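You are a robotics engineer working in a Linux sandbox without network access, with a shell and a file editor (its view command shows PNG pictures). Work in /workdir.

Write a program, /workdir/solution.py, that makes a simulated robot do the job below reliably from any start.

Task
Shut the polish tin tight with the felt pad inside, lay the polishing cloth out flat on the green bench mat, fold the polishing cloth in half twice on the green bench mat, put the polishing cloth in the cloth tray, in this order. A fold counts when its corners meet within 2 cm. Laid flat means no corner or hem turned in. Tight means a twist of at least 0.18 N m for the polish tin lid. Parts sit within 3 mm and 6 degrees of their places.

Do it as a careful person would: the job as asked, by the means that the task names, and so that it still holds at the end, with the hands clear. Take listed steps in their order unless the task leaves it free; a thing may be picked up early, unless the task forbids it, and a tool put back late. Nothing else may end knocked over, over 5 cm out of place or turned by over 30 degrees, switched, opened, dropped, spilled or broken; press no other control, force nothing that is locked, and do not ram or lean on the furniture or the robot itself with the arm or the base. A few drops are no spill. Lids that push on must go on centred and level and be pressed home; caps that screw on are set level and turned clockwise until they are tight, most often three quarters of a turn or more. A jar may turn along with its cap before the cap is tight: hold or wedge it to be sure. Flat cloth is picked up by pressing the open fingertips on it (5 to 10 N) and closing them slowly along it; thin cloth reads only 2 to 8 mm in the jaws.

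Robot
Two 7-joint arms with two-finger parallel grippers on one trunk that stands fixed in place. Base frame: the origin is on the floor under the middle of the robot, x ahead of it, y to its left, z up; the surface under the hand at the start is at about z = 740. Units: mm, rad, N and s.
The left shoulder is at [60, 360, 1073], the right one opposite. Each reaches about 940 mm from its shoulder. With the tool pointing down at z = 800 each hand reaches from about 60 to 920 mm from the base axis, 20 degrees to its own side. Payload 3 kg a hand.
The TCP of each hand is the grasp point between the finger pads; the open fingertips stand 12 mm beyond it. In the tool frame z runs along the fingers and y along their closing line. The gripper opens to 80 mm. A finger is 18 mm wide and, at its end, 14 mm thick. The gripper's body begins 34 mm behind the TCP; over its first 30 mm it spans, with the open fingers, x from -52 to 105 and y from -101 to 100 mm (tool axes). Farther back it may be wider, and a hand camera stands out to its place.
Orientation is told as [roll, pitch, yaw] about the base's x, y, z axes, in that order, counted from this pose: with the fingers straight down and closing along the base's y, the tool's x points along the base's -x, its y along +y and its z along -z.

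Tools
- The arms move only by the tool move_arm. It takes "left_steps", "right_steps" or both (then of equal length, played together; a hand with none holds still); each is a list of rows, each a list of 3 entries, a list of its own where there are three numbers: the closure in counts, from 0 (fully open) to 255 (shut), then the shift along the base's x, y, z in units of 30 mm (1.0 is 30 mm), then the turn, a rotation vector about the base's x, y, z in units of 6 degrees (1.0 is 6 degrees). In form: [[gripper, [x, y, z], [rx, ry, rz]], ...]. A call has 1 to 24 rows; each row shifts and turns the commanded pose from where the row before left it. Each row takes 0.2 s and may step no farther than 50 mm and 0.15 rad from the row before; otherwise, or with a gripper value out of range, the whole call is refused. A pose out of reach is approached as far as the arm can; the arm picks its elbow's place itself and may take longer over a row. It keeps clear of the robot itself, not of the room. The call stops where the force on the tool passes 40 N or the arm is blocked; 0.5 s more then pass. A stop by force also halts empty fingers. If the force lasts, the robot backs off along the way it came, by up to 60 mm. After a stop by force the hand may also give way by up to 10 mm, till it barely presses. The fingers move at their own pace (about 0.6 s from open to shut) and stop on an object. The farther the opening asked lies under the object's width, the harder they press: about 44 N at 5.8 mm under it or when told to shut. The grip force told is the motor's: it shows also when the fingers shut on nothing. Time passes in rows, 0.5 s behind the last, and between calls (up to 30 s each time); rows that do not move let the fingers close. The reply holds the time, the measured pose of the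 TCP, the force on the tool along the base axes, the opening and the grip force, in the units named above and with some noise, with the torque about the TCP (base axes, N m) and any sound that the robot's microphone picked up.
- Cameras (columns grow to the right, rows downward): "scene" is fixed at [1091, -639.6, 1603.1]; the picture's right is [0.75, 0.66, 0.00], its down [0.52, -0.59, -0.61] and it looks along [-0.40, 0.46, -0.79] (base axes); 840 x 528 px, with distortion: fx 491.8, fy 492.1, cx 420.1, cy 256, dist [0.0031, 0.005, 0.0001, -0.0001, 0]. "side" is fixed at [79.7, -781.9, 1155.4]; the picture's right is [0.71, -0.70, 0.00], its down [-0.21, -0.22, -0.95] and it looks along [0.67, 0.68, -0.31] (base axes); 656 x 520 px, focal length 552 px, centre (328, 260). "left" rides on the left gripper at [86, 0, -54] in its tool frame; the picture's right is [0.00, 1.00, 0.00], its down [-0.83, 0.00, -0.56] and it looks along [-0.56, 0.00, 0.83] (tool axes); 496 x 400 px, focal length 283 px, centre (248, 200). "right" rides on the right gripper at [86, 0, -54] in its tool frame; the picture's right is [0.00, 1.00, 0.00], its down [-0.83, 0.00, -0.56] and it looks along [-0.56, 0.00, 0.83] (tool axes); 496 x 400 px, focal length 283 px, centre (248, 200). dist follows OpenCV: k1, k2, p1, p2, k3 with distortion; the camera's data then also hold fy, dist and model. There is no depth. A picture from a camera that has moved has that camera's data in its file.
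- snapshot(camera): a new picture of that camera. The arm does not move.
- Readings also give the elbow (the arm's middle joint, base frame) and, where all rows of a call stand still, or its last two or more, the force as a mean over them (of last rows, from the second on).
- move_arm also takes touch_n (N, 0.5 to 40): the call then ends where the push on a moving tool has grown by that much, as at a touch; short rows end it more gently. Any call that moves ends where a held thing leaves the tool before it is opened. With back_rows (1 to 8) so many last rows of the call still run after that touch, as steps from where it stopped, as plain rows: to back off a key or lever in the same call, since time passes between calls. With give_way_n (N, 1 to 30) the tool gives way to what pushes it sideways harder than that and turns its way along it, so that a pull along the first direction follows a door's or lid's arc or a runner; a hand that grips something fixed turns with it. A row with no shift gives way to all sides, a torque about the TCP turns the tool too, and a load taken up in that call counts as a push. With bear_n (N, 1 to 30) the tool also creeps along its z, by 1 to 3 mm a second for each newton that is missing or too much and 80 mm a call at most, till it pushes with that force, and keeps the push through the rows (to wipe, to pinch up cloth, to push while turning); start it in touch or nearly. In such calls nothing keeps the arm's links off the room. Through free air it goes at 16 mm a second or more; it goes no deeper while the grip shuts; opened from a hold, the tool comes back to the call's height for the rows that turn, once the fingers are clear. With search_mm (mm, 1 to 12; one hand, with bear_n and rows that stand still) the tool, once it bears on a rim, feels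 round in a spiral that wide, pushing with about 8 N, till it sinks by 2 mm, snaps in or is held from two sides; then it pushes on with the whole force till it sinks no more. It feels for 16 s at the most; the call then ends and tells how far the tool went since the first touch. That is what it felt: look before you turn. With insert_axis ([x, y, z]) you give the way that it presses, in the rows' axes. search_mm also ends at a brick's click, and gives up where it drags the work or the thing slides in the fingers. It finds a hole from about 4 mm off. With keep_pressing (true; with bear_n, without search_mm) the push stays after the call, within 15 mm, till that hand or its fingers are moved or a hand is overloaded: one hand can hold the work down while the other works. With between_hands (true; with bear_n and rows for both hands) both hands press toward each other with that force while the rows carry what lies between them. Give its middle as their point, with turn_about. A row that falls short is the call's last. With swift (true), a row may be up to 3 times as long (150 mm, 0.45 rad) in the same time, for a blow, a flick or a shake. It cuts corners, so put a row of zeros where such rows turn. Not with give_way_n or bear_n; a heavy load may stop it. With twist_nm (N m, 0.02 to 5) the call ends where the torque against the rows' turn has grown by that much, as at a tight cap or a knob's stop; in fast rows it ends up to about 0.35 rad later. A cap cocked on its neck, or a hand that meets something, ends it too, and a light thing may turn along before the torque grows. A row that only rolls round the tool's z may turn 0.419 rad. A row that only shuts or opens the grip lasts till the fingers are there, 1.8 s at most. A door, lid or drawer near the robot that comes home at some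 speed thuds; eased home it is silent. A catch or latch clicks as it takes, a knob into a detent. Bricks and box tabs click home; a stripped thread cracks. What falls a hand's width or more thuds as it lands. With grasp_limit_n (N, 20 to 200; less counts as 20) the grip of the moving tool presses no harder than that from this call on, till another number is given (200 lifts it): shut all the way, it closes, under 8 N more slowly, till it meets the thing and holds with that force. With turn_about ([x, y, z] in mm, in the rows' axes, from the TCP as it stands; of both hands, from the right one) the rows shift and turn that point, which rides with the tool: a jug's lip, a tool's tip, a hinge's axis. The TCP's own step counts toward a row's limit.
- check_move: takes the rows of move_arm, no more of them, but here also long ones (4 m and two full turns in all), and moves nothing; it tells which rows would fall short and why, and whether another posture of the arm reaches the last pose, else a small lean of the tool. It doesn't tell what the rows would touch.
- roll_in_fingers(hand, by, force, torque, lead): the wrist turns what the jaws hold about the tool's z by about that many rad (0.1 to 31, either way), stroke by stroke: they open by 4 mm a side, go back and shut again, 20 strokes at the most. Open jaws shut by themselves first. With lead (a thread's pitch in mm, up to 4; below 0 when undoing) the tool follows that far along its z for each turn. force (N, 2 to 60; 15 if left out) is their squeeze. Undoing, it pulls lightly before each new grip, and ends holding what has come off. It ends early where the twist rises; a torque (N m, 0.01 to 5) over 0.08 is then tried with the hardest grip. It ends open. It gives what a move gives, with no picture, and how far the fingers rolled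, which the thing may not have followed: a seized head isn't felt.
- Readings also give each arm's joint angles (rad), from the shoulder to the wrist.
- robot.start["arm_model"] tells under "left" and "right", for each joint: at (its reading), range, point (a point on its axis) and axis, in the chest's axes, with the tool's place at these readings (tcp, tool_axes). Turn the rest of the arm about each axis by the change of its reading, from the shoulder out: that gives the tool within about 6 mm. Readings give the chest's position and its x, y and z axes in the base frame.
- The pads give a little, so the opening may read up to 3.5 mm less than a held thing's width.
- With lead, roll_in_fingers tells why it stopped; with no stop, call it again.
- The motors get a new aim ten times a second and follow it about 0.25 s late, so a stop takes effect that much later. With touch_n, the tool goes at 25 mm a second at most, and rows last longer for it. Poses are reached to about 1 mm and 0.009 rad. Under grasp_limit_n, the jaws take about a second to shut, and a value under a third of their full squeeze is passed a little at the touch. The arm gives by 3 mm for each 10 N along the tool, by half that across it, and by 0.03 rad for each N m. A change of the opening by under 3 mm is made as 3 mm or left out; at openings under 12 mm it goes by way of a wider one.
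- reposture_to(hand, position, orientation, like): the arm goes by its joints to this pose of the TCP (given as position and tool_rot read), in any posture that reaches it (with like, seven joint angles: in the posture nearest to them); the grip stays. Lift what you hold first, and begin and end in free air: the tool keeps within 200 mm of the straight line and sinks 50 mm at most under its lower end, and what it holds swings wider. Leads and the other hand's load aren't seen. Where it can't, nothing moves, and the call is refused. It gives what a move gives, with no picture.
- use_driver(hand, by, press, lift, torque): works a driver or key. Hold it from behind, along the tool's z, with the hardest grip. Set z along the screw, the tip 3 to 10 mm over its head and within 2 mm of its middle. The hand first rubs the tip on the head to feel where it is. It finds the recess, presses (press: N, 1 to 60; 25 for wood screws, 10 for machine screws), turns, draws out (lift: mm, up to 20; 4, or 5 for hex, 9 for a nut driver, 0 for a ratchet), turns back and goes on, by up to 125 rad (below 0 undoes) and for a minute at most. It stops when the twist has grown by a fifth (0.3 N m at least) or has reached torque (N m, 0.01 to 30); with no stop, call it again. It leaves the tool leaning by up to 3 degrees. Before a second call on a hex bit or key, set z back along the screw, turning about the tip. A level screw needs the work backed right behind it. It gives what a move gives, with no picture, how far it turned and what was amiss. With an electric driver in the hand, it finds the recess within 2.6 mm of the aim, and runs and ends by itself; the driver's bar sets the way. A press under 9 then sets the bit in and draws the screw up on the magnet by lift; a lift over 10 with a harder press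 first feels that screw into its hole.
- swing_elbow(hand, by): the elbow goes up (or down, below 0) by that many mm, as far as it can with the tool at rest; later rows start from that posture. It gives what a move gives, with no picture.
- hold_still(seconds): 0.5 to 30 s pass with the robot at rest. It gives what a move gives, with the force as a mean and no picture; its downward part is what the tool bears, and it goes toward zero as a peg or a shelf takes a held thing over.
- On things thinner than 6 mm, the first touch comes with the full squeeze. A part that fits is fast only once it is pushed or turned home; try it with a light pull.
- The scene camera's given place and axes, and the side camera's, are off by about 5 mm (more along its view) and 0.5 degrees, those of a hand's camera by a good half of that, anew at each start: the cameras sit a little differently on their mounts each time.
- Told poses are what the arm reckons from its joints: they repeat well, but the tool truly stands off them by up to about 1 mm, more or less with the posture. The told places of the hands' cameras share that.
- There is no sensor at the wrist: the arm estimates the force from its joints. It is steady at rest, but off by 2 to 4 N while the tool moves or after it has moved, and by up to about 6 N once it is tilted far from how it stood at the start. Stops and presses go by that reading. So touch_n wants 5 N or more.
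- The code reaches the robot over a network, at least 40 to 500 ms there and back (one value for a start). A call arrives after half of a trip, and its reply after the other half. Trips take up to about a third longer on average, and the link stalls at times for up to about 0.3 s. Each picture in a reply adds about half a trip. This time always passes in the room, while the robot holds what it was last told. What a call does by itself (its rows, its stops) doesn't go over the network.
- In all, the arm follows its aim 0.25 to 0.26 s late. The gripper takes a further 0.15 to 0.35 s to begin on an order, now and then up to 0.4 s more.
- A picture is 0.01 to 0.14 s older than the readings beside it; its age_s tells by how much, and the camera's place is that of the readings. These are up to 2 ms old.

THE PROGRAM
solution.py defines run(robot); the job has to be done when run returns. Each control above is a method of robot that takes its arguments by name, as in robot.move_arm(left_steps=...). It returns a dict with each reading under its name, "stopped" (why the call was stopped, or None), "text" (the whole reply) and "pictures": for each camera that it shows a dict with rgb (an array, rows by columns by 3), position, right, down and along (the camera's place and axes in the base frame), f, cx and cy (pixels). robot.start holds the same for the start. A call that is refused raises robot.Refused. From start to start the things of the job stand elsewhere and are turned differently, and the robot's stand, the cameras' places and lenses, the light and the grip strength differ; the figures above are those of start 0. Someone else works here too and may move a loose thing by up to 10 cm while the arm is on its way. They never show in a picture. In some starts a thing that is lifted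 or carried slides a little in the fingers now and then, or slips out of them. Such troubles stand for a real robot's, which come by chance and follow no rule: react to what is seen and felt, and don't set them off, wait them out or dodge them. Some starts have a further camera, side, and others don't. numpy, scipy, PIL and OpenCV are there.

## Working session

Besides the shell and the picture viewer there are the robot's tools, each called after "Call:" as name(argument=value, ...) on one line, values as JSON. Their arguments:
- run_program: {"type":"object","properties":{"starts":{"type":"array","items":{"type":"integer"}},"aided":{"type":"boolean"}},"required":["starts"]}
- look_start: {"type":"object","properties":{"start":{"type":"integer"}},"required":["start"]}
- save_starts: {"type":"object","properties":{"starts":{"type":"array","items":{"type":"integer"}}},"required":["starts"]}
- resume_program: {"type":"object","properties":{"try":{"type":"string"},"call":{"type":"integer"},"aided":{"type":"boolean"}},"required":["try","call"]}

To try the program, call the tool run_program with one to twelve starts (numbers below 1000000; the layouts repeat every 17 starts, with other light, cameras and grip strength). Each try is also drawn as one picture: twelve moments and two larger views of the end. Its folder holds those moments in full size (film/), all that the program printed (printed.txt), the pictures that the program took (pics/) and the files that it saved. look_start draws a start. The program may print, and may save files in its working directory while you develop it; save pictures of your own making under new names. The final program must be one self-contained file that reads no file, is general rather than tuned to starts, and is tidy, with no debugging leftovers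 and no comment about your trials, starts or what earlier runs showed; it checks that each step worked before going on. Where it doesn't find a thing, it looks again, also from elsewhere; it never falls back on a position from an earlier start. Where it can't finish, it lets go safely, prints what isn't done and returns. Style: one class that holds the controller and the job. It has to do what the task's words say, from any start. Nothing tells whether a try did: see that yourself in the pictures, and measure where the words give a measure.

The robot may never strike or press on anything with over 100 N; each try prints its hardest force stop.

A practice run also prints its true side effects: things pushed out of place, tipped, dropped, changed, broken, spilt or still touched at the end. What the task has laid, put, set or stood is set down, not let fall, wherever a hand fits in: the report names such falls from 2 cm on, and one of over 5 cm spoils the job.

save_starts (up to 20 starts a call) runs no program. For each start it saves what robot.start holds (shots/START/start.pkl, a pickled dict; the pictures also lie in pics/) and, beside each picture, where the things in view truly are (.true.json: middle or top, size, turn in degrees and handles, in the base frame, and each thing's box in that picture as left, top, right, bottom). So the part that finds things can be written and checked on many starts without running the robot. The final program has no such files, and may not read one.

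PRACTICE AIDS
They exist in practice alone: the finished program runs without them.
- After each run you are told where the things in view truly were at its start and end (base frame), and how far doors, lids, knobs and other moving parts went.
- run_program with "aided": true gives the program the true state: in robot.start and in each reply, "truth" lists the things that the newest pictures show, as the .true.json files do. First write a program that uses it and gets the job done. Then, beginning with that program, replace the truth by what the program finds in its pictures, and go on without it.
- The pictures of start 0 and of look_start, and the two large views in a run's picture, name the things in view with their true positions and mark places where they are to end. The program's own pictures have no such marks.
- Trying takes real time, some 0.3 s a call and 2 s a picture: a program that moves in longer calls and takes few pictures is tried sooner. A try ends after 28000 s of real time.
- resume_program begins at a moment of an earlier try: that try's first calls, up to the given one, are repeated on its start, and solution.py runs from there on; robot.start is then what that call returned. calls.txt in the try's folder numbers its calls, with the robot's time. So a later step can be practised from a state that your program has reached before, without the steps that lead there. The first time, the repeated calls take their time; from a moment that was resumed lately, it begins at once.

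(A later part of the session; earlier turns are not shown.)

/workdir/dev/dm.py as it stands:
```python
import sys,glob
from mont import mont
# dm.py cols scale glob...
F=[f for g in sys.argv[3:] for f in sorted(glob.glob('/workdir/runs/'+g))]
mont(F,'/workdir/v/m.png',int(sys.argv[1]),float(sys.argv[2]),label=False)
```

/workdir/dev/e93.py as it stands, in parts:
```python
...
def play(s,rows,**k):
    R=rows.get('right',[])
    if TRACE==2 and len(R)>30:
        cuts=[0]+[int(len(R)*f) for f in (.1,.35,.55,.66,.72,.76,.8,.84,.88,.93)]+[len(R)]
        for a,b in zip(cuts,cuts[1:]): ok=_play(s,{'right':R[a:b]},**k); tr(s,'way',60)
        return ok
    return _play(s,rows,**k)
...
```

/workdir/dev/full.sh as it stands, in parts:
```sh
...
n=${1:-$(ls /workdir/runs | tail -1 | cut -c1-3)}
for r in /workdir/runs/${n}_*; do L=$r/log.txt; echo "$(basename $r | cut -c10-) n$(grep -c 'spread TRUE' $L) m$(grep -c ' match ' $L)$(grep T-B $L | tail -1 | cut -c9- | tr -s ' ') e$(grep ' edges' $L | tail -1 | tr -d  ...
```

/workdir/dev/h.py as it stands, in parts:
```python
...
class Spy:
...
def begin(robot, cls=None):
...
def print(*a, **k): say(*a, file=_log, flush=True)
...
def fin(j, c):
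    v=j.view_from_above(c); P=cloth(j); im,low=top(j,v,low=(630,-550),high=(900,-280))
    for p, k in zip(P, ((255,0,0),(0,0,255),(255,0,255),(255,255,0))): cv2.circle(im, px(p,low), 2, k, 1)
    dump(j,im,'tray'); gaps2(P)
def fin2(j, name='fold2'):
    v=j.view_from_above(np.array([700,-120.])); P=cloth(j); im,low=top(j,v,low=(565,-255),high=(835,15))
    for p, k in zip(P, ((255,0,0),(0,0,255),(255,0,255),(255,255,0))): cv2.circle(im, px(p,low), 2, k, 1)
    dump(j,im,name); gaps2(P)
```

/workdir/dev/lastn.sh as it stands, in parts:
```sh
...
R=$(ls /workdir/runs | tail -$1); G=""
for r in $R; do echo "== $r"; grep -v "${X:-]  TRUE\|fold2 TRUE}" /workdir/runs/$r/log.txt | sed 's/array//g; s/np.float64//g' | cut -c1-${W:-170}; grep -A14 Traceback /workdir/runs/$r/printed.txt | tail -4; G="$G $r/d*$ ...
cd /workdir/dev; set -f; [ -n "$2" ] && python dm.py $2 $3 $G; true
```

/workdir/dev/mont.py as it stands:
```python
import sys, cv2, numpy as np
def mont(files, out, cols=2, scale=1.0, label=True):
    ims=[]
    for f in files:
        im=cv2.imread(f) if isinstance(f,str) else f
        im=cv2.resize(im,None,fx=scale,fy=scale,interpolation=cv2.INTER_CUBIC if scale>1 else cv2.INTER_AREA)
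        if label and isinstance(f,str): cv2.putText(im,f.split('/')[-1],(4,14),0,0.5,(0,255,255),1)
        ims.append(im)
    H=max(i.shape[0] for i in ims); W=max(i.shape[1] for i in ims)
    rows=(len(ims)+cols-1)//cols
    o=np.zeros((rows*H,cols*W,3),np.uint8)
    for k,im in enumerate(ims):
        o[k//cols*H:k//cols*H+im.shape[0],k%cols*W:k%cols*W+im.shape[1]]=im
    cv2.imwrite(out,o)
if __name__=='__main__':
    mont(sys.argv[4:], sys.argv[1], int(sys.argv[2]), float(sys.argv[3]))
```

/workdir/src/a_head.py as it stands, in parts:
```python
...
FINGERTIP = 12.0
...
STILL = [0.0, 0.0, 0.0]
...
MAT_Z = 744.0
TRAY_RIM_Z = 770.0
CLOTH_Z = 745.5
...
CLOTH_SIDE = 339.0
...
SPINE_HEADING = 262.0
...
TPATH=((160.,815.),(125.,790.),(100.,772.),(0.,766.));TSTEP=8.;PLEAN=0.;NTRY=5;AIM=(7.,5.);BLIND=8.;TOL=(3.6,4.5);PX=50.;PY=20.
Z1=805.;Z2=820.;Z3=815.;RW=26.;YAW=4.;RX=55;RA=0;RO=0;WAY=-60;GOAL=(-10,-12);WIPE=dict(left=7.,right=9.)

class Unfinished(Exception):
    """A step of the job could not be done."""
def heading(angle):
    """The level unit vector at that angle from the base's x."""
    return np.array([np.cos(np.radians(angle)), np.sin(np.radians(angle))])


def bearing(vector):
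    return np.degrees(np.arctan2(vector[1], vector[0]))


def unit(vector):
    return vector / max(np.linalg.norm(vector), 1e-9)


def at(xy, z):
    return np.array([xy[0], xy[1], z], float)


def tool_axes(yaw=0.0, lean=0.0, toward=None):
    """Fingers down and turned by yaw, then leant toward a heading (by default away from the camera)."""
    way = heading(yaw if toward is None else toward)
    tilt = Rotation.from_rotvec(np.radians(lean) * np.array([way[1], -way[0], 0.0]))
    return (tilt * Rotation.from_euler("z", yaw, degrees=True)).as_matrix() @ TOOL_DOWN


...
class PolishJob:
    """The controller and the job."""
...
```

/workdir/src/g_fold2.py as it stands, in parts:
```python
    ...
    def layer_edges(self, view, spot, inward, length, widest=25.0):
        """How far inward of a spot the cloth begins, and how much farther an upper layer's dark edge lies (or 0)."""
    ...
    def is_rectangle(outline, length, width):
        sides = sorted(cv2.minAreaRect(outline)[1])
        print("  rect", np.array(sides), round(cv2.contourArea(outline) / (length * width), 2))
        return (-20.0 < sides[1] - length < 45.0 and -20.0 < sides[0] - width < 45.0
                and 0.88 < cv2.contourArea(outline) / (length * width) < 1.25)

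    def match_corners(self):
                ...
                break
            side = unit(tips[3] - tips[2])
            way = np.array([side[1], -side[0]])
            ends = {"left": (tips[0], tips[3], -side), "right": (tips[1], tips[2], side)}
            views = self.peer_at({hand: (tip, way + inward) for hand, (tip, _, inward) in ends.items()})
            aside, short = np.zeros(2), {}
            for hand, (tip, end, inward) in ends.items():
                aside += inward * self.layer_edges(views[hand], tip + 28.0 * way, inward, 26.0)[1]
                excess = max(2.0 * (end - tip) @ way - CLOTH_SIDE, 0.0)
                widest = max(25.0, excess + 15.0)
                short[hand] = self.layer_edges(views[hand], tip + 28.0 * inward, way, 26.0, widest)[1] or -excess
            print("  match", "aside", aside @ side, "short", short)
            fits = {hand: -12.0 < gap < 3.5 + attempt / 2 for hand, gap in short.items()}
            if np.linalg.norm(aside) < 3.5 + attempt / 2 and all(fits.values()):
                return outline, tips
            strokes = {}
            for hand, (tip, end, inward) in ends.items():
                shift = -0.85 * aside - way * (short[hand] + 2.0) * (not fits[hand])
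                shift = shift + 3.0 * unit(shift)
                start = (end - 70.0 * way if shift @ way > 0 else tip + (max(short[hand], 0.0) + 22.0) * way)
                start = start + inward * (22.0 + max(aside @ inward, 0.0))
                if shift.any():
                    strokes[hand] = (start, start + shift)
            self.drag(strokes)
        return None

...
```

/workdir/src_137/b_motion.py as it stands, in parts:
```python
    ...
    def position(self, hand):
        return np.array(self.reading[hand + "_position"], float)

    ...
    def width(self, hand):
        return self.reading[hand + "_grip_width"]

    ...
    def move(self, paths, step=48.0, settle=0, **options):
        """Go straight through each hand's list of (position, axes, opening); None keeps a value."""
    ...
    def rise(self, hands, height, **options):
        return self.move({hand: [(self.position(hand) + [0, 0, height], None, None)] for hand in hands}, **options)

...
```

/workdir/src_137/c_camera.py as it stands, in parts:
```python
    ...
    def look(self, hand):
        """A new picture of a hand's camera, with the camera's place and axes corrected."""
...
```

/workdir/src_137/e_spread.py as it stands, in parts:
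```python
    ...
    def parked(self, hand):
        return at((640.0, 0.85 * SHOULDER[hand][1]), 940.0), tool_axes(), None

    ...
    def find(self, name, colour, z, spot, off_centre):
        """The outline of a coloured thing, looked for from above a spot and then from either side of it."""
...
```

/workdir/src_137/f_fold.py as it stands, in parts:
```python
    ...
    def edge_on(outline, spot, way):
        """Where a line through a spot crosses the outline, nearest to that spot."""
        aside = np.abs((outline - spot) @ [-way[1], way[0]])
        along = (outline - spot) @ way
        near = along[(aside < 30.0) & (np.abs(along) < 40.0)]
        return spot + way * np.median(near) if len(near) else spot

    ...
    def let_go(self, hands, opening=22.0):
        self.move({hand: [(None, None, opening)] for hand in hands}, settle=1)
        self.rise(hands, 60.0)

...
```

Call:
run_program(starts=[106,107,108,109,110,111,112,113,114,115,116,117], aided=true)

```text
start 106: the program ran to its end; ended at 321 s after 147 calls; force stops 1, the hardest at 40 N; side effects: none; picture: runs/167_start106/film.png
truly, at the start (base frame, mm): polish tin middle [658.0, 248.0, 760.0], turned -102.0 degrees; felt pad middle [732.0, 352.0, 746.0], turned -63.0 degrees; polish tin lid middle [756.0, 230.0, 746.0], turned -118.0 degrees; polishing cloth middle [765.0, -29.0, 759.0], its own corners [[660.0, 30.0, 745.0], [696.0, -147.0, 745.0], [853.0, -96.0, 745.0], [822.0, 88.0, 745.0]], 33% lying open; green bench mat top [765.0, -50.0, 744.0], turned -90.0 degrees; cloth tray top [765.0, -415.0, 744.0], turned -90.0 degrees; cloth tray middle [765.0, -415.0, 755.0], turned -90.0 degrees
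truly, at the end (base frame, mm): polish tin middle [658.0, 248.0, 760.0], turned -102.0 degrees; felt pad middle [732.0, 352.0, 746.0], turned -63.0 degrees; polish tin lid middle [756.0, 230.0, 746.0], turned -118.0 degrees; polishing cloth middle [778.0, -406.0, 749.0], its own corners [[725.0, -301.0, 757.0], [722.0, -301.0, 746.0], [735.0, -305.0, 747.0], [736.0, -301.0, 753.0]], 26% lying open; green bench mat top [765.0, -50.0, 744.0], turned -90.0 degrees; cloth tray top [765.0, -415.0, 744.0], turned -90.0 degrees; cloth tray middle [765.0, -415.0, 755.0], turned -90.0 degrees

start 107: the program ran to its end; ended at 340 s after 181 calls; force stops 2, the hardest at 40 N; side effects: none; picture: runs/167_start107/film.png
truly, at the start (base frame, mm): polish tin middle [634.0, 258.0, 760.0], turned -80.0 degrees; felt pad middle [857.0, 349.0, 746.0], turned -60.0 degrees; polish tin lid middle [849.0, 231.0, 746.0], turned -92.0 degrees; polishing cloth middle [765.0, -29.0, 759.0], its own corners [[660.0, 30.0, 745.0], [696.0, -147.0, 745.0], [853.0, -97.0, 745.0], [822.0, 87.0, 745.0]], 33% lying open; green bench mat top [765.0, -50.0, 744.0], turned -90.0 degrees; cloth tray top [765.0, -415.0, 744.0], turned -90.0 degrees; cloth tray middle [765.0, -415.0, 755.0], turned -90.0 degrees
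truly, at the end (base frame, mm): polish tin middle [634.0, 258.0, 760.0], turned -80.0 degrees; felt pad middle [857.0, 349.0, 746.0], turned -60.0 degrees; polish tin lid middle [849.0, 231.0, 746.0], turned -92.0 degrees; polishing cloth middle [782.0, -411.0, 751.0], its own corners [[721.0, -314.0, 750.0], [724.0, -312.0, 746.0], [734.0, -309.0, 747.0], [735.0, -314.0, 748.0]], 25% lying open; green bench mat top [765.0, -50.0, 744.0], turned -90.0 degrees; cloth tray top [765.0, -415.0, 744.0], turned -90.0 degrees; cloth tray middle [765.0, -415.0, 755.0], turned -90.0 degrees

start 108: the program ran to its end; ended at 323 s after 170 calls; force stops 1, the hardest at 40 N; side effects: none; picture: runs/167_start108/film.png
truly, at the start (base frame, mm): polish tin middle [665.0, 236.0, 760.0], turned -109.0 degrees; felt pad middle [769.0, 316.0, 746.0], turned -82.0 degrees; polish tin lid middle [804.0, 225.0, 746.0], turned -89.0 degrees; polishing cloth middle [765.0, -29.0, 759.0], its own corners [[660.0, 30.0, 745.0], [696.0, -147.0, 745.0], [853.0, -96.0, 745.0], [822.0, 88.0, 745.0]], 33% lying open; green bench mat top [765.0, -50.0, 744.0], turned -90.0 degrees; cloth tray top [765.0, -415.0, 744.0], turned -90.0 degrees
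truly, at the end (base frame, mm): polish tin middle [665.0, 236.0, 760.0], turned -109.0 degrees; felt pad middle [769.0, 316.0, 746.0], turned -82.0 degrees; polish tin lid middle [804.0, 225.0, 746.0], turned -89.0 degrees; polishing cloth middle [784.0, -395.0, 749.0], its own corners [[732.0, -300.0, 777.0], [738.0, -301.0, 765.0], [747.0, -301.0, 762.0], [742.0, -301.0, 769.0]], 26% lying open; green bench mat top [765.0, -50.0, 744.0], turned -90.0 degrees; cloth tray top [765.0, -415.0, 744.0], turned -90.0 degrees; cloth tray middle [765.0, -415.0, 755.0], turned -90.0 degrees

start 109: the program ran to its end; ended at 332 s after 156 calls; force stops 2, the hardest at 40 N; side effects: none; picture: runs/167_start109/film.png
truly, at the start (base frame, mm): polish tin middle [677.0, 253.0, 760.0], turned -60.0 degrees; felt pad middle [742.0, 377.0, 746.0], turned -62.0 degrees; polish tin lid middle [825.0, 229.0, 746.0], turned -93.0 degrees; polishing cloth middle [765.0, -29.0, 759.0], its own corners [[660.0, 30.0, 745.0], [696.0, -147.0, 745.0], [853.0, -97.0, 745.0], [822.0, 87.0, 745.0]], 33% lying open; green bench mat top [765.0, -50.0, 744.0], turned -90.0 degrees; cloth tray top [765.0, -415.0, 744.0], turned -90.0 degrees; cloth tray middle [765.0, -415.0, 755.0], turned -90.0 degrees
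truly, at the end (base frame, mm): polish tin middle [677.0, 253.0, 760.0], turned -60.0 degrees; felt pad middle [742.0, 377.0, 746.0], turned -62.0 degrees; polish tin lid middle [825.0, 229.0, 746.0], turned -93.0 degrees; polishing cloth middle [789.0, -405.0, 750.0], its own corners [[723.0, -305.0, 749.0], [723.0, -303.0, 746.0], [744.0, -308.0, 746.0], [736.0, -308.0, 748.0]], 25% lying open; green bench mat top [765.0, -50.0, 744.0], turned -90.0 degrees; cloth tray top [765.0, -415.0, 744.0], turned -90.0 degrees; cloth tray middle [765.0, -415.0, 755.0], turned -90.0 degrees

start 110: the program ran to its end; ended at 322 s after 158 calls; force stops 2, the hardest at 40 N; side effects: none; picture: runs/167_start110/film.png
truly, at the start (base frame, mm): polish tin middle [643.0, 227.0, 760.0], turned -96.0 degrees; felt pad middle [763.0, 354.0, 746.0], turned -60.0 degrees; polish tin lid middle [762.0, 237.0, 746.0], turned -73.0 degrees; polishing cloth middle [765.0, -29.0, 759.0], its own corners [[660.0, 30.0, 745.0], [696.0, -147.0, 745.0], [853.0, -97.0, 745.0], [822.0, 87.0, 745.0]], 33% lying open; green bench mat top [765.0, -50.0, 744.0], turned -90.0 degrees; cloth tray top [765.0, -415.0, 744.0], turned -90.0 degrees; cloth tray middle [765.0, -415.0, 755.0], turned -90.0 degrees
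truly, at the end (base frame, mm): polish tin middle [694.0, 244.0, 760.0], turned -98.0 degrees; felt pad middle [763.0, 354.0, 746.0], turned -60.0 degrees; polish tin lid middle [762.0, 237.0, 746.0], turned -73.0 degrees; polishing cloth middle [761.0, -422.0, 750.0], its own corners [[700.0, -352.0, 751.0], [670.0, -338.0, 746.0], [698.0, -319.0, 746.0], [707.0, -326.0, 748.0]], 28% lying open; green bench mat top [765.0, -50.0, 744.0], turned -90.0 degrees; cloth tray top [765.0, -415.0, 744.0], turned -90.0 degrees; cloth tray middle [765.0, -415.0, 755.0], turned -90.0 degrees

start 111: the program ran to its end; ended at 252 s after 142 calls; force stops 0; side effects: none; picture: runs/167_start111/film.png
truly, at the start (base frame, mm): polish tin middle [662.0, 237.0, 760.0], turned -115.0 degrees; felt pad middle [740.0, 241.0, 746.0], turned -95.0 degrees; polish tin lid middle [840.0, 257.0, 746.0], turned -87.0 degrees; polishing cloth middle [765.0, -29.0, 759.0], its own corners [[660.0, 30.0, 745.0], [696.0, -147.0, 745.0], [853.0, -96.0, 745.0], [822.0, 88.0, 745.0]], 33% lying open; green bench mat top [765.0, -50.0, 744.0], turned -90.0 degrees; cloth tray top [765.0, -415.0, 744.0], turned -90.0 degrees; cloth tray middle [765.0, -415.0, 755.0], turned -90.0 degrees
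truly, at the end (base frame, mm): polish tin middle [662.0, 237.0, 760.0], turned -115.0 degrees; felt pad middle [740.0, 241.0, 746.0], turned -95.0 degrees; polish tin lid middle [840.0, 257.0, 746.0], turned -87.0 degrees; polishing cloth middle [770.0, -401.0, 750.0], its own corners [[719.0, -304.0, 762.0], [721.0, -301.0, 760.0], [738.0, -301.0, 760.0], [740.0, -301.0, 769.0]], 26% lying open; green bench mat top [765.0, -50.0, 744.0], turned -90.0 degrees; cloth tray top [765.0, -415.0, 744.0], turned -90.0 degrees; cloth tray middle [765.0, -415.0, 755.0], turned -90.0 degrees

start 112: the program ran to its end; ended at 341 s after 165 calls; force stops 1, the hardest at 40 N; side effects: none; picture: runs/167_start112/film.png
truly, at the start (base frame, mm): polish tin middle [641.0, 261.0, 760.0], turned -126.0 degrees; felt pad middle [688.0, 371.0, 746.0], turned -117.0 degrees; polish tin lid middle [797.0, 219.0, 746.0], turned -83.0 degrees; polishing cloth middle [765.0, -29.0, 759.0], its own corners [[660.0, 30.0, 745.0], [696.0, -147.0, 745.0], [853.0, -96.0, 745.0], [822.0, 88.0, 745.0]], 33% lying open; green bench mat top [765.0, -50.0, 744.0], turned -90.0 degrees; cloth tray top [765.0, -415.0, 744.0], turned -90.0 degrees; cloth tray middle [765.0, -415.0, 755.0], turned -90.0 degrees
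truly, at the end (base frame, mm): polish tin middle [641.0, 261.0, 760.0], turned -126.0 degrees; felt pad middle [688.0, 371.0, 746.0], turned -117.0 degrees; polish tin lid middle [797.0, 219.0, 746.0], turned -83.0 degrees; polishing cloth middle [780.0, -415.0, 749.0], its own corners [[726.0, -319.0, 751.0], [715.0, -309.0, 747.0], [735.0, -315.0, 747.0], [739.0, -315.0, 749.0]], 26% lying open; green bench mat top [765.0, -50.0, 744.0], turned -90.0 degrees; cloth tray top [765.0, -415.0, 744.0], turned -90.0 degrees; cloth tray middle [765.0, -415.0, 755.0], turned -90.0 degrees

start 113: the program ran to its end; ended at 288 s after 166 calls; force stops 1, the hardest at 40 N; side effects: none; picture: runs/167_start113/film.png
truly, at the start (base frame, mm): polish tin middle [745.0, 230.0, 760.0], turned -119.0 degrees; felt pad middle [833.0, 360.0, 746.0], turned -63.0 degrees; polish tin lid middle [849.0, 232.0, 746.0], turned -77.0 degrees; polishing cloth middle [765.0, -29.0, 759.0], its own corners [[660.0, 30.0, 745.0], [696.0, -147.0, 745.0], [853.0, -97.0, 745.0], [822.0, 87.0, 745.0]], 33% lying open; green bench mat top [765.0, -50.0, 744.0], turned -90.0 degrees; cloth tray top [765.0, -415.0, 744.0], turned -90.0 degrees; cloth tray middle [765.0, -415.0, 755.0], turned -90.0 degrees
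truly, at the end (base frame, mm): polish tin middle [745.0, 230.0, 760.0], turned -119.0 degrees; felt pad middle [833.0, 360.0, 746.0], turned -63.0 degrees; polish tin lid middle [849.0, 232.0, 746.0], turned -77.0 degrees; polishing cloth middle [760.0, -129.0, 750.0], its own corners [[682.0, -47.0, 750.0], [673.0, -48.0, 745.0], [686.0, -46.0, 747.0], [687.0, -45.0, 748.0]], 25% lying open; green bench mat top [765.0, -50.0, 744.0], turned -90.0 degrees; cloth tray top [765.0, -415.0, 744.0], turned -90.0 degrees; cloth tray middle [765.0, -415.0, 755.0], turned -90.0 degrees

start 114: the program ran to its end; ended at 296 s after 167 calls; force stops 1, the hardest at 40 N; side effects: none; picture: runs/167_start114/film.png
truly, at the start (base frame, mm): polish tin middle [654.0, 242.0, 760.0], turned -108.0 degrees; felt pad middle [735.0, 303.0, 746.0], turned -108.0 degrees; polish tin lid middle [850.0, 252.0, 746.0], turned -105.0 degrees; polishing cloth middle [765.0, -29.0, 759.0], its own corners [[660.0, 30.0, 745.0], [696.0, -147.0, 745.0], [853.0, -96.0, 745.0], [822.0, 88.0, 745.0]], 33% lying open; green bench mat top [765.0, -50.0, 744.0], turned -90.0 degrees; cloth tray top [765.0, -415.0, 744.0], turned -90.0 degrees; cloth tray middle [765.0, -415.0, 755.0], turned -90.0 degrees
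truly, at the end (base frame, mm): polish tin middle [654.0, 242.0, 760.0], turned -108.0 degrees; felt pad middle [735.0, 303.0, 746.0], turned -108.0 degrees; polish tin lid middle [850.0, 252.0, 746.0], turned -105.0 degrees; polishing cloth middle [774.0, -395.0, 750.0], its own corners [[697.0, -320.0, 749.0], [697.0, -301.0, 756.0], [708.0, -301.0, 755.0], [725.0, -303.0, 753.0]], 27% lying open; green bench mat top [765.0, -50.0, 744.0], turned -90.0 degrees; cloth tray top [765.0, -415.0, 744.0], turned -90.0 degrees; cloth tray middle [765.0, -415.0, 755.0], turned -90.0 degrees

start 115: the program ran to its end; ended at 274 s after 146 calls; force stops 1, the hardest at 40 N; side effects: none; picture: runs/167_start115/film.png
truly, at the start (base frame, mm): polish tin middle [729.0, 239.0, 760.0], turned -95.0 degrees; felt pad middle [846.0, 340.0, 746.0], turned -59.0 degrees; polish tin lid middle [824.0, 233.0, 746.0], turned -81.0 degrees; polishing cloth middle [765.0, -29.0, 759.0], its own corners [[660.0, 30.0, 745.0], [696.0, -147.0, 745.0], [853.0, -96.0, 745.0], [822.0, 88.0, 745.0]], 33% lying open; green bench mat top [765.0, -50.0, 744.0], turned -90.0 degrees; cloth tray top [765.0, -415.0, 744.0], turned -90.0 degrees; cloth tray middle [765.0, -415.0, 755.0], turned -90.0 degrees
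truly, at the end (base frame, mm): polish tin middle [729.0, 239.0, 760.0], turned -95.0 degrees; felt pad middle [846.0, 340.0, 746.0], turned -59.0 degrees; polish tin lid middle [824.0, 233.0, 746.0], turned -81.0 degrees; polishing cloth middle [781.0, -409.0, 749.0], its own corners [[724.0, -319.0, 751.0], [705.0, -309.0, 746.0], [731.0, -310.0, 747.0], [738.0, -308.0, 751.0]], 27% lying open; green bench mat top [765.0, -50.0, 744.0], turned -90.0 degrees; cloth tray top [765.0, -415.0, 744.0], turned -90.0 degrees; cloth tray middle [765.0, -415.0, 755.0], turned -90.0 degrees

start 116: the program ran to its end; ended at 371 s after 178 calls; force stops 0; side effects: none; picture: runs/167_start116/film.png
truly, at the start (base frame, mm): polish tin middle [645.0, 238.0, 760.0], turned -65.0 degrees; felt pad middle [679.0, 353.0, 746.0], turned -54.0 degrees; polish tin lid middle [832.0, 255.0, 746.0], turned -79.0 degrees; polishing cloth middle [765.0, -29.0, 759.0], its own corners [[660.0, 30.0, 745.0], [696.0, -147.0, 745.0], [853.0, -96.0, 745.0], [822.0, 88.0, 745.0]], 33% lying open; green bench mat top [765.0, -50.0, 744.0], turned -90.0 degrees; cloth tray top [765.0, -415.0, 744.0], turned -90.0 degrees; cloth tray middle [765.0, -415.0, 755.0], turned -90.0 degrees
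truly, at the end (base frame, mm): polish tin middle [592.0, 285.0, 760.0], turned -66.0 degrees; felt pad middle [679.0, 353.0, 746.0], turned -54.0 degrees; polish tin lid middle [832.0, 255.0, 746.0], turned -79.0 degrees; polishing cloth middle [778.0, -431.0, 749.0], its own corners [[697.0, -352.0, 751.0], [683.0, -353.0, 746.0], [707.0, -347.0, 747.0], [712.0, -344.0, 749.0]], 27% lying open; green bench mat top [765.0, -50.0, 744.0], turned -90.0 degrees; cloth tray top [765.0, -415.0, 744.0], turned -90.0 degrees; cloth tray middle [765.0, -415.0, 755.0], turned -90.0 degrees

start 117: the program ran to its end; ended at 404 s after 181 calls; force stops 1, the hardest at 40 N; side effects: none; picture: runs/167_start117/film.png
truly, at the start (base frame, mm): polish tin middle [726.0, 248.0, 760.0], turned -79.0 degrees; felt pad middle [793.0, 366.0, 746.0], turned -71.0 degrees; polish tin lid middle [855.0, 244.0, 746.0], turned -110.0 degrees; polishing cloth middle [765.0, -29.0, 759.0], its own corners [[660.0, 30.0, 745.0], [696.0, -147.0, 745.0], [853.0, -97.0, 745.0], [822.0, 87.0, 745.0]], 33% lying open; green bench mat top [765.0, -50.0, 744.0], turned -90.0 degrees; cloth tray top [765.0, -415.0, 744.0], turned -90.0 degrees; cloth tray middle [765.0, -415.0, 755.0], turned -90.0 degrees
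truly, at the end (base frame, mm): polish tin middle [726.0, 248.0, 760.0], turned -79.0 degrees; felt pad middle [793.0, 366.0, 746.0], turned -71.0 degrees; polish tin lid middle [855.0, 244.0, 746.0], turned -110.0 degrees; polishing cloth middle [784.0, -411.0, 749.0], its own corners [[735.0, -320.0, 750.0], [713.0, -314.0, 746.0], [723.0, -309.0, 747.0], [733.0, -312.0, 748.0]], 28% lying open; green bench mat top [765.0, -50.0, 744.0], turned -90.0 degrees; cloth tray top [765.0, -415.0, 744.0], turned -90.0 degrees; cloth tray middle [765.0, -415.0, 755.0], turned -90.0 degrees
```

```bash
cd /workdir/dev; cat > tr.py <<'E'
import sys,glob,re,numpy as np,collections
np.set_printoptions(linewidth=200,formatter={'float':lambda v:f'{v:4.0f}'})
R=collections.defaultdict(list)
for f in sorted(glob.glob(f'/workdir/runs/{sys.argv[1]}_*/log.txt')):
    S={}
    for l in open(f):
        if l.startswith('REL'):
            t=l.split(); w=[x for x in t if re.match(r'w\d',x)]; v=np.array(t[-10:-4],float); S[t[3]]=v
            if w: W=w[0]
            if t[3]=='before': ang=t[-1]
            if t[3]=='after': R[t[1]].append((f.split('/')[3][9:],t[2],W,ang,S['before'],S['held']-S['before'],S['pulled']-S['before'],S['after']-S['before'],t[-3])); S={}
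for v,rows in R.items():
    print(v,'   (A,B,D rel C; x,y)  before | held | pulled | after')
    for r in sorted(rows,key=lambda r:r[1]): print(*r[:4],r[4],r[5][:2],r[6][:2],r[7],r[8])
    print('mean',np.mean([r[7] for r in rows],0),'sd',np.std([r[7] for r in rows],0))
E
python tr.py 167; grep -l Traceback /workdir/runs/167_*/printed.txt; python dm.py 6 0.7 '167_*/d*_tray.png'
```

```text
edge    (A,B,D rel C; x,y)  before | held | pulled | after
106 0 w8.6 -95 [ -14    7   -4   -2   -3    7] [   1   -2] [   0   -3] [   0   -4   -5    4    1   -2] 13.6
108 0 w5.0 -94 [ -13    6   -4   -1   -9    4] [  -1   -0] [   0    0] [   0    0   -2    4    2    0] 14.8
111 0 w5.2 -97 [ -18    2  -12   -4   -4    5] [   0    0] [  -0    1] [   1    0   -1    3    1    0] 17.5
117 0 w12.4 -93 [  -9   -0   -8   -7   -7    1] [   4   -2] [   5   -2] [   7   -5   -3    2    4    0] 12.1
107 1 w2.3 -93 [  -4   -6   -6   -4    3   -5] [  -1    0] [  -1    0] [  -2    1   -3   -0    0    0] 12.0
109 1 w5.0 -90 [ -15   -1  -11    0   -8   -1] [   1    0] [   0    1] [  -2    0   -1    0    0    0] 17.0
112 1 w4.6 -93 [ -11   -4  -12   -2   -1   -1] [   1    0] [   3   -5] [   5   -3   -4    1    5    0] 20.0
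113 1 w13.9 -88 [  -8    0  -12   -2   -3    2] [   2    1] [   3    2] [   4   -1   -1    0    4   -1] 14.3
115 1 w13.0 -91 [ -15   -1  -17   -6   -1    5] [   0    0] [   1   -1] [   0   -1   -2   -0    1   -1] 21.5
110 2 w5.1 -88 [  -6  -17  -20  -11    1   -2] [  10   -7] [  13   -7] [   8  -16   -8   -7    8   -5] 38.9
114 2 w2.2 -94 [ -13   -1  -10    2   -2   -0] [   5   -2] [  17   -2] [   3  -19   -1   -3   19   -1] 32.8
116 2 w6.0 -92 [  -6   -3  -23   -6    4    3] [   0    0] [  -1   -1] [  -4   -2   -1   -1    1    0] 30.4
mean [   2   -4   -3    0    4   -1] sd [   4    6    2    3    5    2]
diag    (A,B,D rel C; x,y)  before | held | pulled | after
107 0 w6.2 -93 [  -7   -0   -6   -6    2   -1] [   1   -3] [   1   -4] [   3   -6   -0    2    1   -4] 9.1
109 0 w2.5 -94 [ -13    3   -8   -3   -8    1] [  -2   -1] [  -2   -2] [  -2   -5   -3    2    0   -3] 15.0
110 0 w2.6 -92 [ -11   -3  -13  -12   -4    1] [  -1   -7] [  -1   -7] [   2  -10   -6    1    0   -1] 22.0
106 1 w3.6 -97 [ -13    2   -9    1   -2    5] [   3   -2] [   3   -3] [   2   -2   -2    1    0    0] 11.4
108 1 w6.7 -96 [ -14    6   -6    2   -8    4] [   0   -2] [   0   -2] [   0   -3   -3    1    0   -4] 13.6
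111 1 w5.9 -103 [ -18    0  -13   -3   -3    4] [   0    0] [  -1   -0] [   0   -4    0   -1   -1   -0] 18.0
114 1 w6.4 -92 [ -13   -1   -6   -2   -2   -0] [   0    0] [   0    0] [   0    0   -4    5    0    0] 13.0
116 1 w3.5 -91 [ -15   -1  -20   -5   -0    2] [   5    2] [   6    1] [   9   -2   -3    0    4    1] 28.2
117 1 w1.9 -99 [  -1   -5  -10   -7   -3    0] [   4   -2] [   7   -5] [  13   -4    0   -1    7   -1] 21.6
112 2 w6.2 -94 [  -6   -6  -16   -2    4   -1] [   0   -3] [  -1   -3] [  -3    2   -4    7   -0    1] 24.7
113 2 w22.1 -86 [  -4   -1  -13   -1    1    1] [   0    0] [   0    0] [   0    0    0    0    0    0] 14.3
115 2 w2.6 -92 [ -15   -2  -19   -7   -0    4] [   9   -5] [  11   -8] [   8   -7   -7    7    7   -2] 33.0
mean [   3   -3   -3    2    2   -1] sd [   5    3    2    3    3    2]
strad    (A,B,D rel C; x,y)  before | held | pulled | after
112 0 w3.5 -94 [ -15    2   -9   -4   -5    4] [  -1   -3] [   3   -5] [   4   -6   -3    1    4   -5] 12.2
113 0 w2.3 -91 [  -8    3   -8   -2   -4    4] [  -2   -1] [   0   -2] [   0   -3   -4   -0    1   -2] 12.2
114 0 w3.1 -94 [ -13    1   -4   -3   -3    1] [   0    0] [   0   -2] [   0   -2   -2    1    1   -1] 13.0
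115 0 w1.8 -95 [ -22    3  -15   -8   -4    6] [  -1   -3] [   4   -5] [   7   -5   -1    1    3   -1] 19.4
116 0 w3.5 -95 [ -21    2  -17  -11   -6    5] [  -1   -1] [   7   -3] [   6   -4   -2    4    6   -3] 21.2
110 1 w2.9 -92 [  -9  -13  -19  -12   -4   -0] [   1   -1] [   2   -1] [   3   -4   -1   -1    5   -2] 23.3
106 2 w3.4 -93 [ -11    1  -11    2   -1    5] [   2    1] [   1    0] [   1    2   -2    1    2   -1] 14.0
107 2 w3.4 -96 [  -6   -6   -9   -5    4   -5] [   0   -1] [   2   -1] [  -7   -1   -1    1   -2   -0] 14.0
108 2 w2.6 -92 [ -13    4   -9    4   -7    1] [   0    0] [   0    1] [  -2   -3    0   -4    2   -1] 15.0
109 2 w3.1 -88 [ -17   -0  -12    0   -8   -1] [  -1   -2] [  -0   -1] [  -4    4   -9    5    0    1] 21.6
111 2 w3.9 -100 [ -18   -3  -13   -3   -4    4] [  -1   -2] [   3   -5] [  -0   -3   -4    0    6   -4] 21.2
117 2 w1.9 -98 [  11  -10  -10   -7    4   -0] [  -1   -0] [   1   -1] [   2    0    1    1    6   -1] 22.8
mean [   1   -2   -2    1    3   -2] sd [   4    3    2    2    3    2]
```

View /workdir/v/m.png

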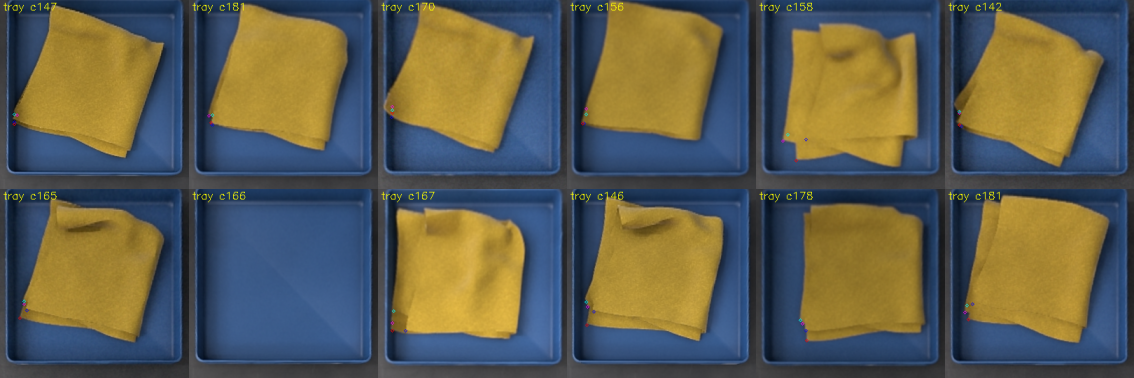

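```bash
cd /workdir/runs; for r in 167_*; do echo "$r" | cut -c10- | tr '\n' ' '; grep -E "T-B|  match|edges|HANG|REL.* 0 before" $r/log.txt | sed 's/np.float64//g; s/aside//; s/short//; s/ match//; s/,z[-0-9]*//g' | sed -E 's/([0-9]\.[0-9])[0-9]+/\1/g' | tr -s ' ' | tr -d "'" | sed 1d | tr '\n' '|' | cut -c1-520; echo; done; grep -h "stop=" 167_*/log.txt | cut -c1-150 | head -8; grep -B3 "stop=" 167_start106/log.txt | cut -c1-120
```

```text
106  T-B [-4.7 7.9] [-5.6 7.6]| 8.7 {left: -0.0, right: -0.0}| T-B [-4.7 1.6] [-4.7 1.6]| 2.5 {left: -0.0, right: (-5.8)}| edges [ -9.5 12.5 -12.3 16. ]| [86] HANG A(7,24) B(11,-19) C(14,-19) D(16,13)|REL edge 0 before -13.6 6.9 -3.8 -2.3 -2.6 6.8 max 15.3 ang -95|

107  T-B [-3.4 10.5] [-7.2 9.2]| 9.2 {left: (-1.3), right: -0.0}| T-B [-5.7 1.3] [-5.4 0.4]| 0.0 {left: -0.0, right: (-2.4)}| edges [ -9.1 14.2 -10. 16.8]| [121] HANG A(-1,22) B(7,-7) C(15,-0) D(9,11)|REL diag 0 before -7.0 -0.4 -5.6 -6.4 2.1 -0.9 max 9.4 ang -93|

108  T-B [-4.7 7.9] [-5.7 4.5]| 6.5 {left: (-0.0), right: -0.0}| T-B [-4.1 2.9] [-5.7 1.3]| 0.0 {left: -0.0, right: (-7.4)}| edges [ -7.1 11. -10.2 13.8]| [108] HANG A(12,18) B(16,5) C(19,9) D(12,11)|REL edge 0 before -13.4 6.2 -3.9 -1.2 -9.3 4.4 max 14.8 ang -94|

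109  T-B [-5.9 8.6] [-3.1 6.3]| 8.5 {left: (-2.6), right: -0.0}| T-B [-5. 2.6] [-2.8 2.2]| 0.0 {left: -0.0, right: -0.0}| edges [-11.6 14.8 -13.6 17.2]| [97] HANG A(1,25) B(9,-9) C(14,6) D(4,15)|REL diag 0 before -13.3 3.1 -7.8 -2.6 -8.1 1.4 max 13.6 ang -94|

110  T-B [-5.9 11.7] [-8.5 9.9]| 10.2 {left: (-1.3), right: -0.0}| T-B [-7.9 1.6] [-6.9 2. ]| 0.0 {left: -0.0, right: (-9.3)}| edges [-10. 11.8 -12.1 14.5]| [92] HANG A(1,25) B(9,6) C(16,5) D(4,16)|REL diag 0 before -10.9 -3.4 -12.6 -12.5 -4.0 0.9 max 17.7 ang -92|

111  T-B [-4.4 7. ] [-6.3 6.4]| 7.4 {left: -0.0, right: (-7.8)}| T-B [-4.1 2.9] [-6. 2.3]| 3.2 {left: -0.0, right: (-7.6)}| edges [-10.4 12.8 -12. 15.5]| [82] HANG A(1,13) B(10,-5) C(21,-8) D(12,5)|REL edge 0 before -18.4 1.8 -11.5 -4.4 -3.6 4.6 max 18.4 ang -97|

112  T-B [-4.7 4.8] [-8.8 7.7]| 8.2 {left: -0.0, right: (-8.8)}| T-B [-6.7 -2.2] [-6.3 0. ]| 0.0 {left: -0.0, right: (-8.7)}| edges [ -8. 11.8 -10.2 15.2]| [106] HANG A(5,18) B(6,5) C(13,7) D(13,13)|REL strad 0 before -15.2 1.9 -8.8 -3.7 -5.3 3.6 max 15.3 ang -94|

113  T-B [-5.6 7.6] [-6.3 6.4]| 6.7 {left: (-0.0), right: -0.0}| T-B [-7.9 1.6] [-5.1 -0.6]| 0.0 {left: -0.0, right: (-1.2)}| edges [ -9.5 13.8 -10.7 16.2]| [96] HANG A(1,10) B(2,-10) C(8,-8) D(4,-3)|REL strad 0 before -8.1 2.8 -7.9 -2.2 -4.1 3.9 max 8.5 ang -91|

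114  T-B [-4.7 7.9] [-5.3 6.7]| 9.5 {left: (-0.6), right: -0.0}| T-B [-7.3 -0.3] [-4.8 -1.5]| 0.0 {left: -0.0, right: (-8.5)}| edges [-5.2 10. -6.7 13. ]| edges [-5.3 12.8 -6.7 14.5]| [101] HANG A(10,20) B(12,-0) C(16,0) D(18,9)|REL strad 0 before -13.1 1.1 -3.8 -3.3 -3.1 0.8 max 13.2 ang -94|

115  T-B [-4.4 7. ] [-7.9 4.8]| 6.4 {left: -0.0, right: (-5.1)}| T-B [-6. 2.3] [-6. -0.9]| 0.0 {left: -0.0, right: (-3.7)}| edges [-11.1 13. -13. 15.8]| [86] HANG A(0,9) B(7,0) C(22,0) D(14,2)|REL strad 0 before -22.4 3.0 -15.3 -8.4 -4.5 5.6 max 22.6 ang -95|

116  T-B [-3.7 8.3] [-8.2 8.9]| 9.5 {left: -0.0, right: -0.0}| T-B [-6.6 1. ] [-6.6 1. ]| 0.0 {left: -0.0, right: (-7.4)}| edges [-6.8 12.2 -8.2 15. ]| [112] HANG A(2,10) B(2,0) C(17,1) D(13,7)|REL strad 0 before -21.3 2.1 -17.1 -10.6 -6.5 5.4 max 21.4 ang -95|

117  T-B [-3.7 8.3] [-6.3 9.5]| 10.7 {left: (-0.0), right: -0.0}| T-B [-2.5 1.3] [-5.7 1.3]| 0.0 {left: -0.0, right: (-3.8)}| edges [-11.2 14.5 -13.2 16.8]| [121] HANG A(-2,12) B(5,-12) C(11,-10) D(-1,4)|REL edge 0 before -9.0 -0.4 -7.6 -7.4 -7.0 0.7 max 10.6 ang -93|

  [135] stop=stopped in row 1 (right hand): the force on the tool passed  ('r', [819.9, -236.5, 756.0], [-1.0, 0.8, 0.1], 9.4) stops so far: 1, the ha
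  [29] stop=stopped in row 16 (right hand): the force on the tool passed ('l', [890.6, 107.3, 760.5], [-0.3, 1.2, 0.4], 0.0) ('r', [575.2, -195.1, 756
  [169] stop=stopped in row 1 (right hand): the force on the tool passed  ('r', [819.4, -200.5, 756.9], [-1.2, -2.2, 0.9], 22.1) stops so far: 2, the 
  [158] stop=stopped in row 1 (right hand): the force on the tool passed  ('r', [823.7, -223.3, 756.0], [1.3, 1.0, -1.6], 17.9) stops so far: 1, the h
  [94] stop=stopped in row 1 (left hand): the force on the tool passed i ('l', [642.5, -15.4, 760.2], [-4.7, 4.3, 11.5], 4.2) ('r', [786.8, -68.2, 758
  [144] stop=stopped in row 1 (right hand): the force on the tool passed  ('r', [829.7, -210.8, 756.5], [-2.7, 0.2, 5.0], 45.4) stops so far: 2, the h
  [49] stop=stopped in row 8 (left hand): the force on the tool passed i ('l', [581.5, 125.6, 758.5], [0.2, -0.3, 1.4], 0.0) ('r', [903.9, -189.0, 761
  [132] stop=stopped in row 1 (right hand): the force on the tool passed  ('r', [803.1, -149.9, 757.0], [0.3, 1.9, 0.3], 8.1) stops so far: 2, the har
  lack [8.7] [756.4]
  lack [2.4] [755.8]
  lack [-1.2] [755.8]
  [135] stop=stopped in row 1 (right hand): the force on the tool passed  ('r', [819.9, -236.5, 756.0], [-1.0, 0.8, 0.1]
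```

```bash
cd /workdir; cp -r src src_167; python - <<'E'
import re
p='/workdir/src/g_fold2.py'; s=open(p).read()
old=s[s.index("                excess = max(2.0"):s.index("                shift = shift + 3.0 * unit(shift)")]
new='''                excess = max(2.0 * (end - tip) @ way - CLOTH_SIDE, 0.0)
                seen = self.layer_edges(views[hand], tip + 28.0 * inward, way, 26.0, max(25.0, excess + 15.0))[1]
                short[hand] = seen or -max(excess - 6.0, 1.0 if attempt else 5.0)
            print("  match", "aside", aside @ side, "short", short)
            fits = {hand: -attempt / 2 < gap < SHORT + 4.0 + attempt / 2 for hand, gap in short.items()}
            if np.linalg.norm(aside) < 3.5 + attempt / 2 and all(fits.values()):
                return outline, tips
            strokes = {}
            for hand, (tip, end, inward) in ends.items():
                shift = -0.85 * aside + way * (SHORT - short[hand]) * (not fits[hand])
'''
s=s.replace(old,new); open(p,'w').write(s)
p='/workdir/src/a_head.py'; s=open(p).read()
s=s.replace("RW=26.;YAW=4.;RX=55;","SHORT=4.;RW=35.;YAW=2.;RX=66;").replace("GOAL=(-10,-12)","GOAL=(-8,-6)"); open(p,'w').write(s)
E
cat > src/h_tray.py <<'E'

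    # ------------------------------------------------------- putting the cloth away

    def rake(self, spot, outward, opening):
        """Gather all layers at a folded edge: the inner finger stays put while the outer one sweeps the edge in."""
        axes = tool_axes(bearing(outward) + 90.0, 5.0, bearing(-outward))
        place = spot - (opening / 2 - 6.0) * outward - FINGERTIP * axes[:2, 2]
        self.move({"left": [self.parked("left")], "right": [(at(place, 830.0), axes, opening)]})
        self.move({"right": [(at(place, MAT_Z + 22.0), axes, opening)]}, step=25.0)
        sweep = [(gap, at(-2.0 * outward, 0.0), STILL) for gap in (*np.arange(opening - 4.0, 11.0, -4.0), 0.0)]
        self.play({"right": [(opening, STILL, STILL)] * 7 + sweep + [(0.0, STILL, STILL)]},
                  bear_n=8.0, insert_axis=[0, 0, -1], grasp_limit_n=200)
        self.play({"right": [(0.0, STILL, STILL)] + [(0.0, [0, 0, 2.0], STILL)] * 2 + [(0.0, STILL, STILL)] * 3})
        print("  raked", self.width("right"), self.position("right"))
        return 1.2 < self.width("right") < 16.0

    def spine_of(self, outline):
        """The middle of the twice folded cloth's closed edge, and the way out of the cloth there."""
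        outward, along = heading(SPINE_HEADING), heading(SPINE_HEADING + 90.0)
        centre = sum(way * np.percentile(outline @ way, [10, 90]).mean() for way in (outward, along))
        ends = [self.edge_on(outline, centre + CLOTH_SIDE / 4 * outward + aside * along, outward)
                for aside in (-40.0, 40.0)]
        return np.mean(ends, axis=0), heading(bearing(ends[1] - ends[0]) - 90.0)

    def draw_into_tray(self, outline, tray, opening):
        """Draw the folded cloth by its closed corner over the tray's rim and let it go inside."""
        spine, outward = self.spine_of(outline)
        along = heading(bearing(outward) + 90.0)
        print("  tray", tray.ravel(), "spine", spine, bearing(outward))
        if self.rake(self.edge_on(outline, spine + RX * along, outward), outward, opening):
            start, way, pull = self.position("right"), heading(WAY), heading(bearing(outward) + 25.0)
            goal = tray.mean(0) + GOAL + [RX, opening - 6.0 - CLOTH_SIDE / 4]
            path = [(start + at(5.0 * pull, 30.0), tool_axes(bearing(along)), None),
                    (at(start[:2] + 35.0 * pull, Z1), None, None)] * bool(start[1] > tray[1, 1])
            path += [(at(goal - back * way, z), tool_axes(YAW), None) for back, z in TPATH
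                     if back == 0.0 or (goal - back * way)[1] < start[1]]
            if self.move({"right": path}, step=TSTEP):
                self.play({"right": [(gap, [0.0, -2.0, 0.0], STILL) for gap in (14.0, 20.0)]})
        self.let_go(["right"], 20.0)

    def centre_in_tray(self, outline, tray):
        """Press two spread fingertips on the cloth, and slide and turn it till it lies square in the tray."""
        centre, _, angle = cv2.minAreaRect(outline)
        turn = -((angle + 45.0) % 90.0 - 45.0)
        axes, shift = tool_axes(-turn / 2), tray.mean(0) - centre
        print("  centre", shift, turn)
        self.move({"right": [(at(centre, z), axes, 60.0) for z in (830.0, 772.0)]}, step=30.0)
        count = int(min(max(np.linalg.norm(shift) / 4.0, abs(turn) / 2.5), 15.0)) + 1
        glide = (60.0, at(shift / count, 0.0), [0.0, 0.0, np.radians(turn / count)])
        self.play({"right": [(60.0, STILL, STILL)] * 8 + [glide] * count}, bear_n=7.0, insert_axis=[0, 0, -1])
        self.rise(["right"], 60.0)

    def put_away(self):
        """Bring the folded cloth into the tray; False if it came out of its folds on the mat."""
        spot = self.mat[0] + [CLOTH_SIDE / 2, CLOTH_SIDE / 2]
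        beside = np.array([self.mat[:, 0].mean(), self.mat[0, 1] - 150.0])
        for attempt in range(7):
            rim = self.find("cloth tray", "blue", TRAY_RIM_Z, beside, 50.0)
            tray = np.array([rim.min(0), rim.max(0)], float)
            outline = self.find("cloth", "yellow", CLOTH_Z + 3.0, spot, 60.0)
            folded = self.is_rectangle(outline, CLOTH_SIDE / 2, CLOTH_SIDE / 2)
            margin = min((outline - tray[0]).min(), (tray[1] - outline).min())
            print("  margin", margin)
            if margin > 10.0 - attempt and folded:
                return True
            if margin > 10.0:
                raise Unfinished("the cloth has come out of its folds in the tray")
            if margin > -45.0:
                self.centre_in_tray(outline, tray)
                spot = tray.mean(0)
            elif folded or outline[:, 1].min() < tray[1, 1]:
                self.draw_into_tray(outline, tray, RW + 5.0 * min(attempt, 2))
                spot = self.position("right")[:2] + [-RX, CLOTH_SIDE / 4]
            else:
                return False
        raise Unfinished("the cloth does not lie inside the tray")
E
cd dev; cat > e98.py <<'E'
class D(Dev):
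    def centre_in_tray(s,o,t):
        fin(s,t.mean(0)); super().centre_in_tray(o,t); fin(s,t.mean(0))
def run(robot):
    j = begin(robot, D); j.mat=np.array([[552,-267],[979,168.]]); print(j.put_away())
E
./var.sh e98.py 108 'X=1'; cat > e74.py <<'E'
class D(Dev):
    def pinch(s,grips,*a):
        P=np.array(s.robot.truth['polishing cloth']['own_corners']); ok=PolishJob.pinch(s,grips,*a)
        s.look('left'); Q=np.array(s.robot.truth['polishing cloth']['own_corners']); print('PULL',np.linalg.norm((P-Q)[:,:2],axis=1)); return ok
    def fold_along(s,*a):
        ok=super().fold_along(*a); fin2(s); return ok
    def draw_into_tray(s,o,t,w):
        super().draw_into_tray(o,t,w); fin(s,t.mean(0))
    def centre_in_tray(s,o,t):
        super().centre_in_tray(o,t); fin(s,t.mean(0))
    def shut_tin(s):
        if TIN_TOO: super().shut_tin()
TIN_TOO=0
def run(robot):
    D(Spy(robot)).run()
E
./var.sh e74.py 103 'TIN_TOO=0'
```

```text
(no output)
```

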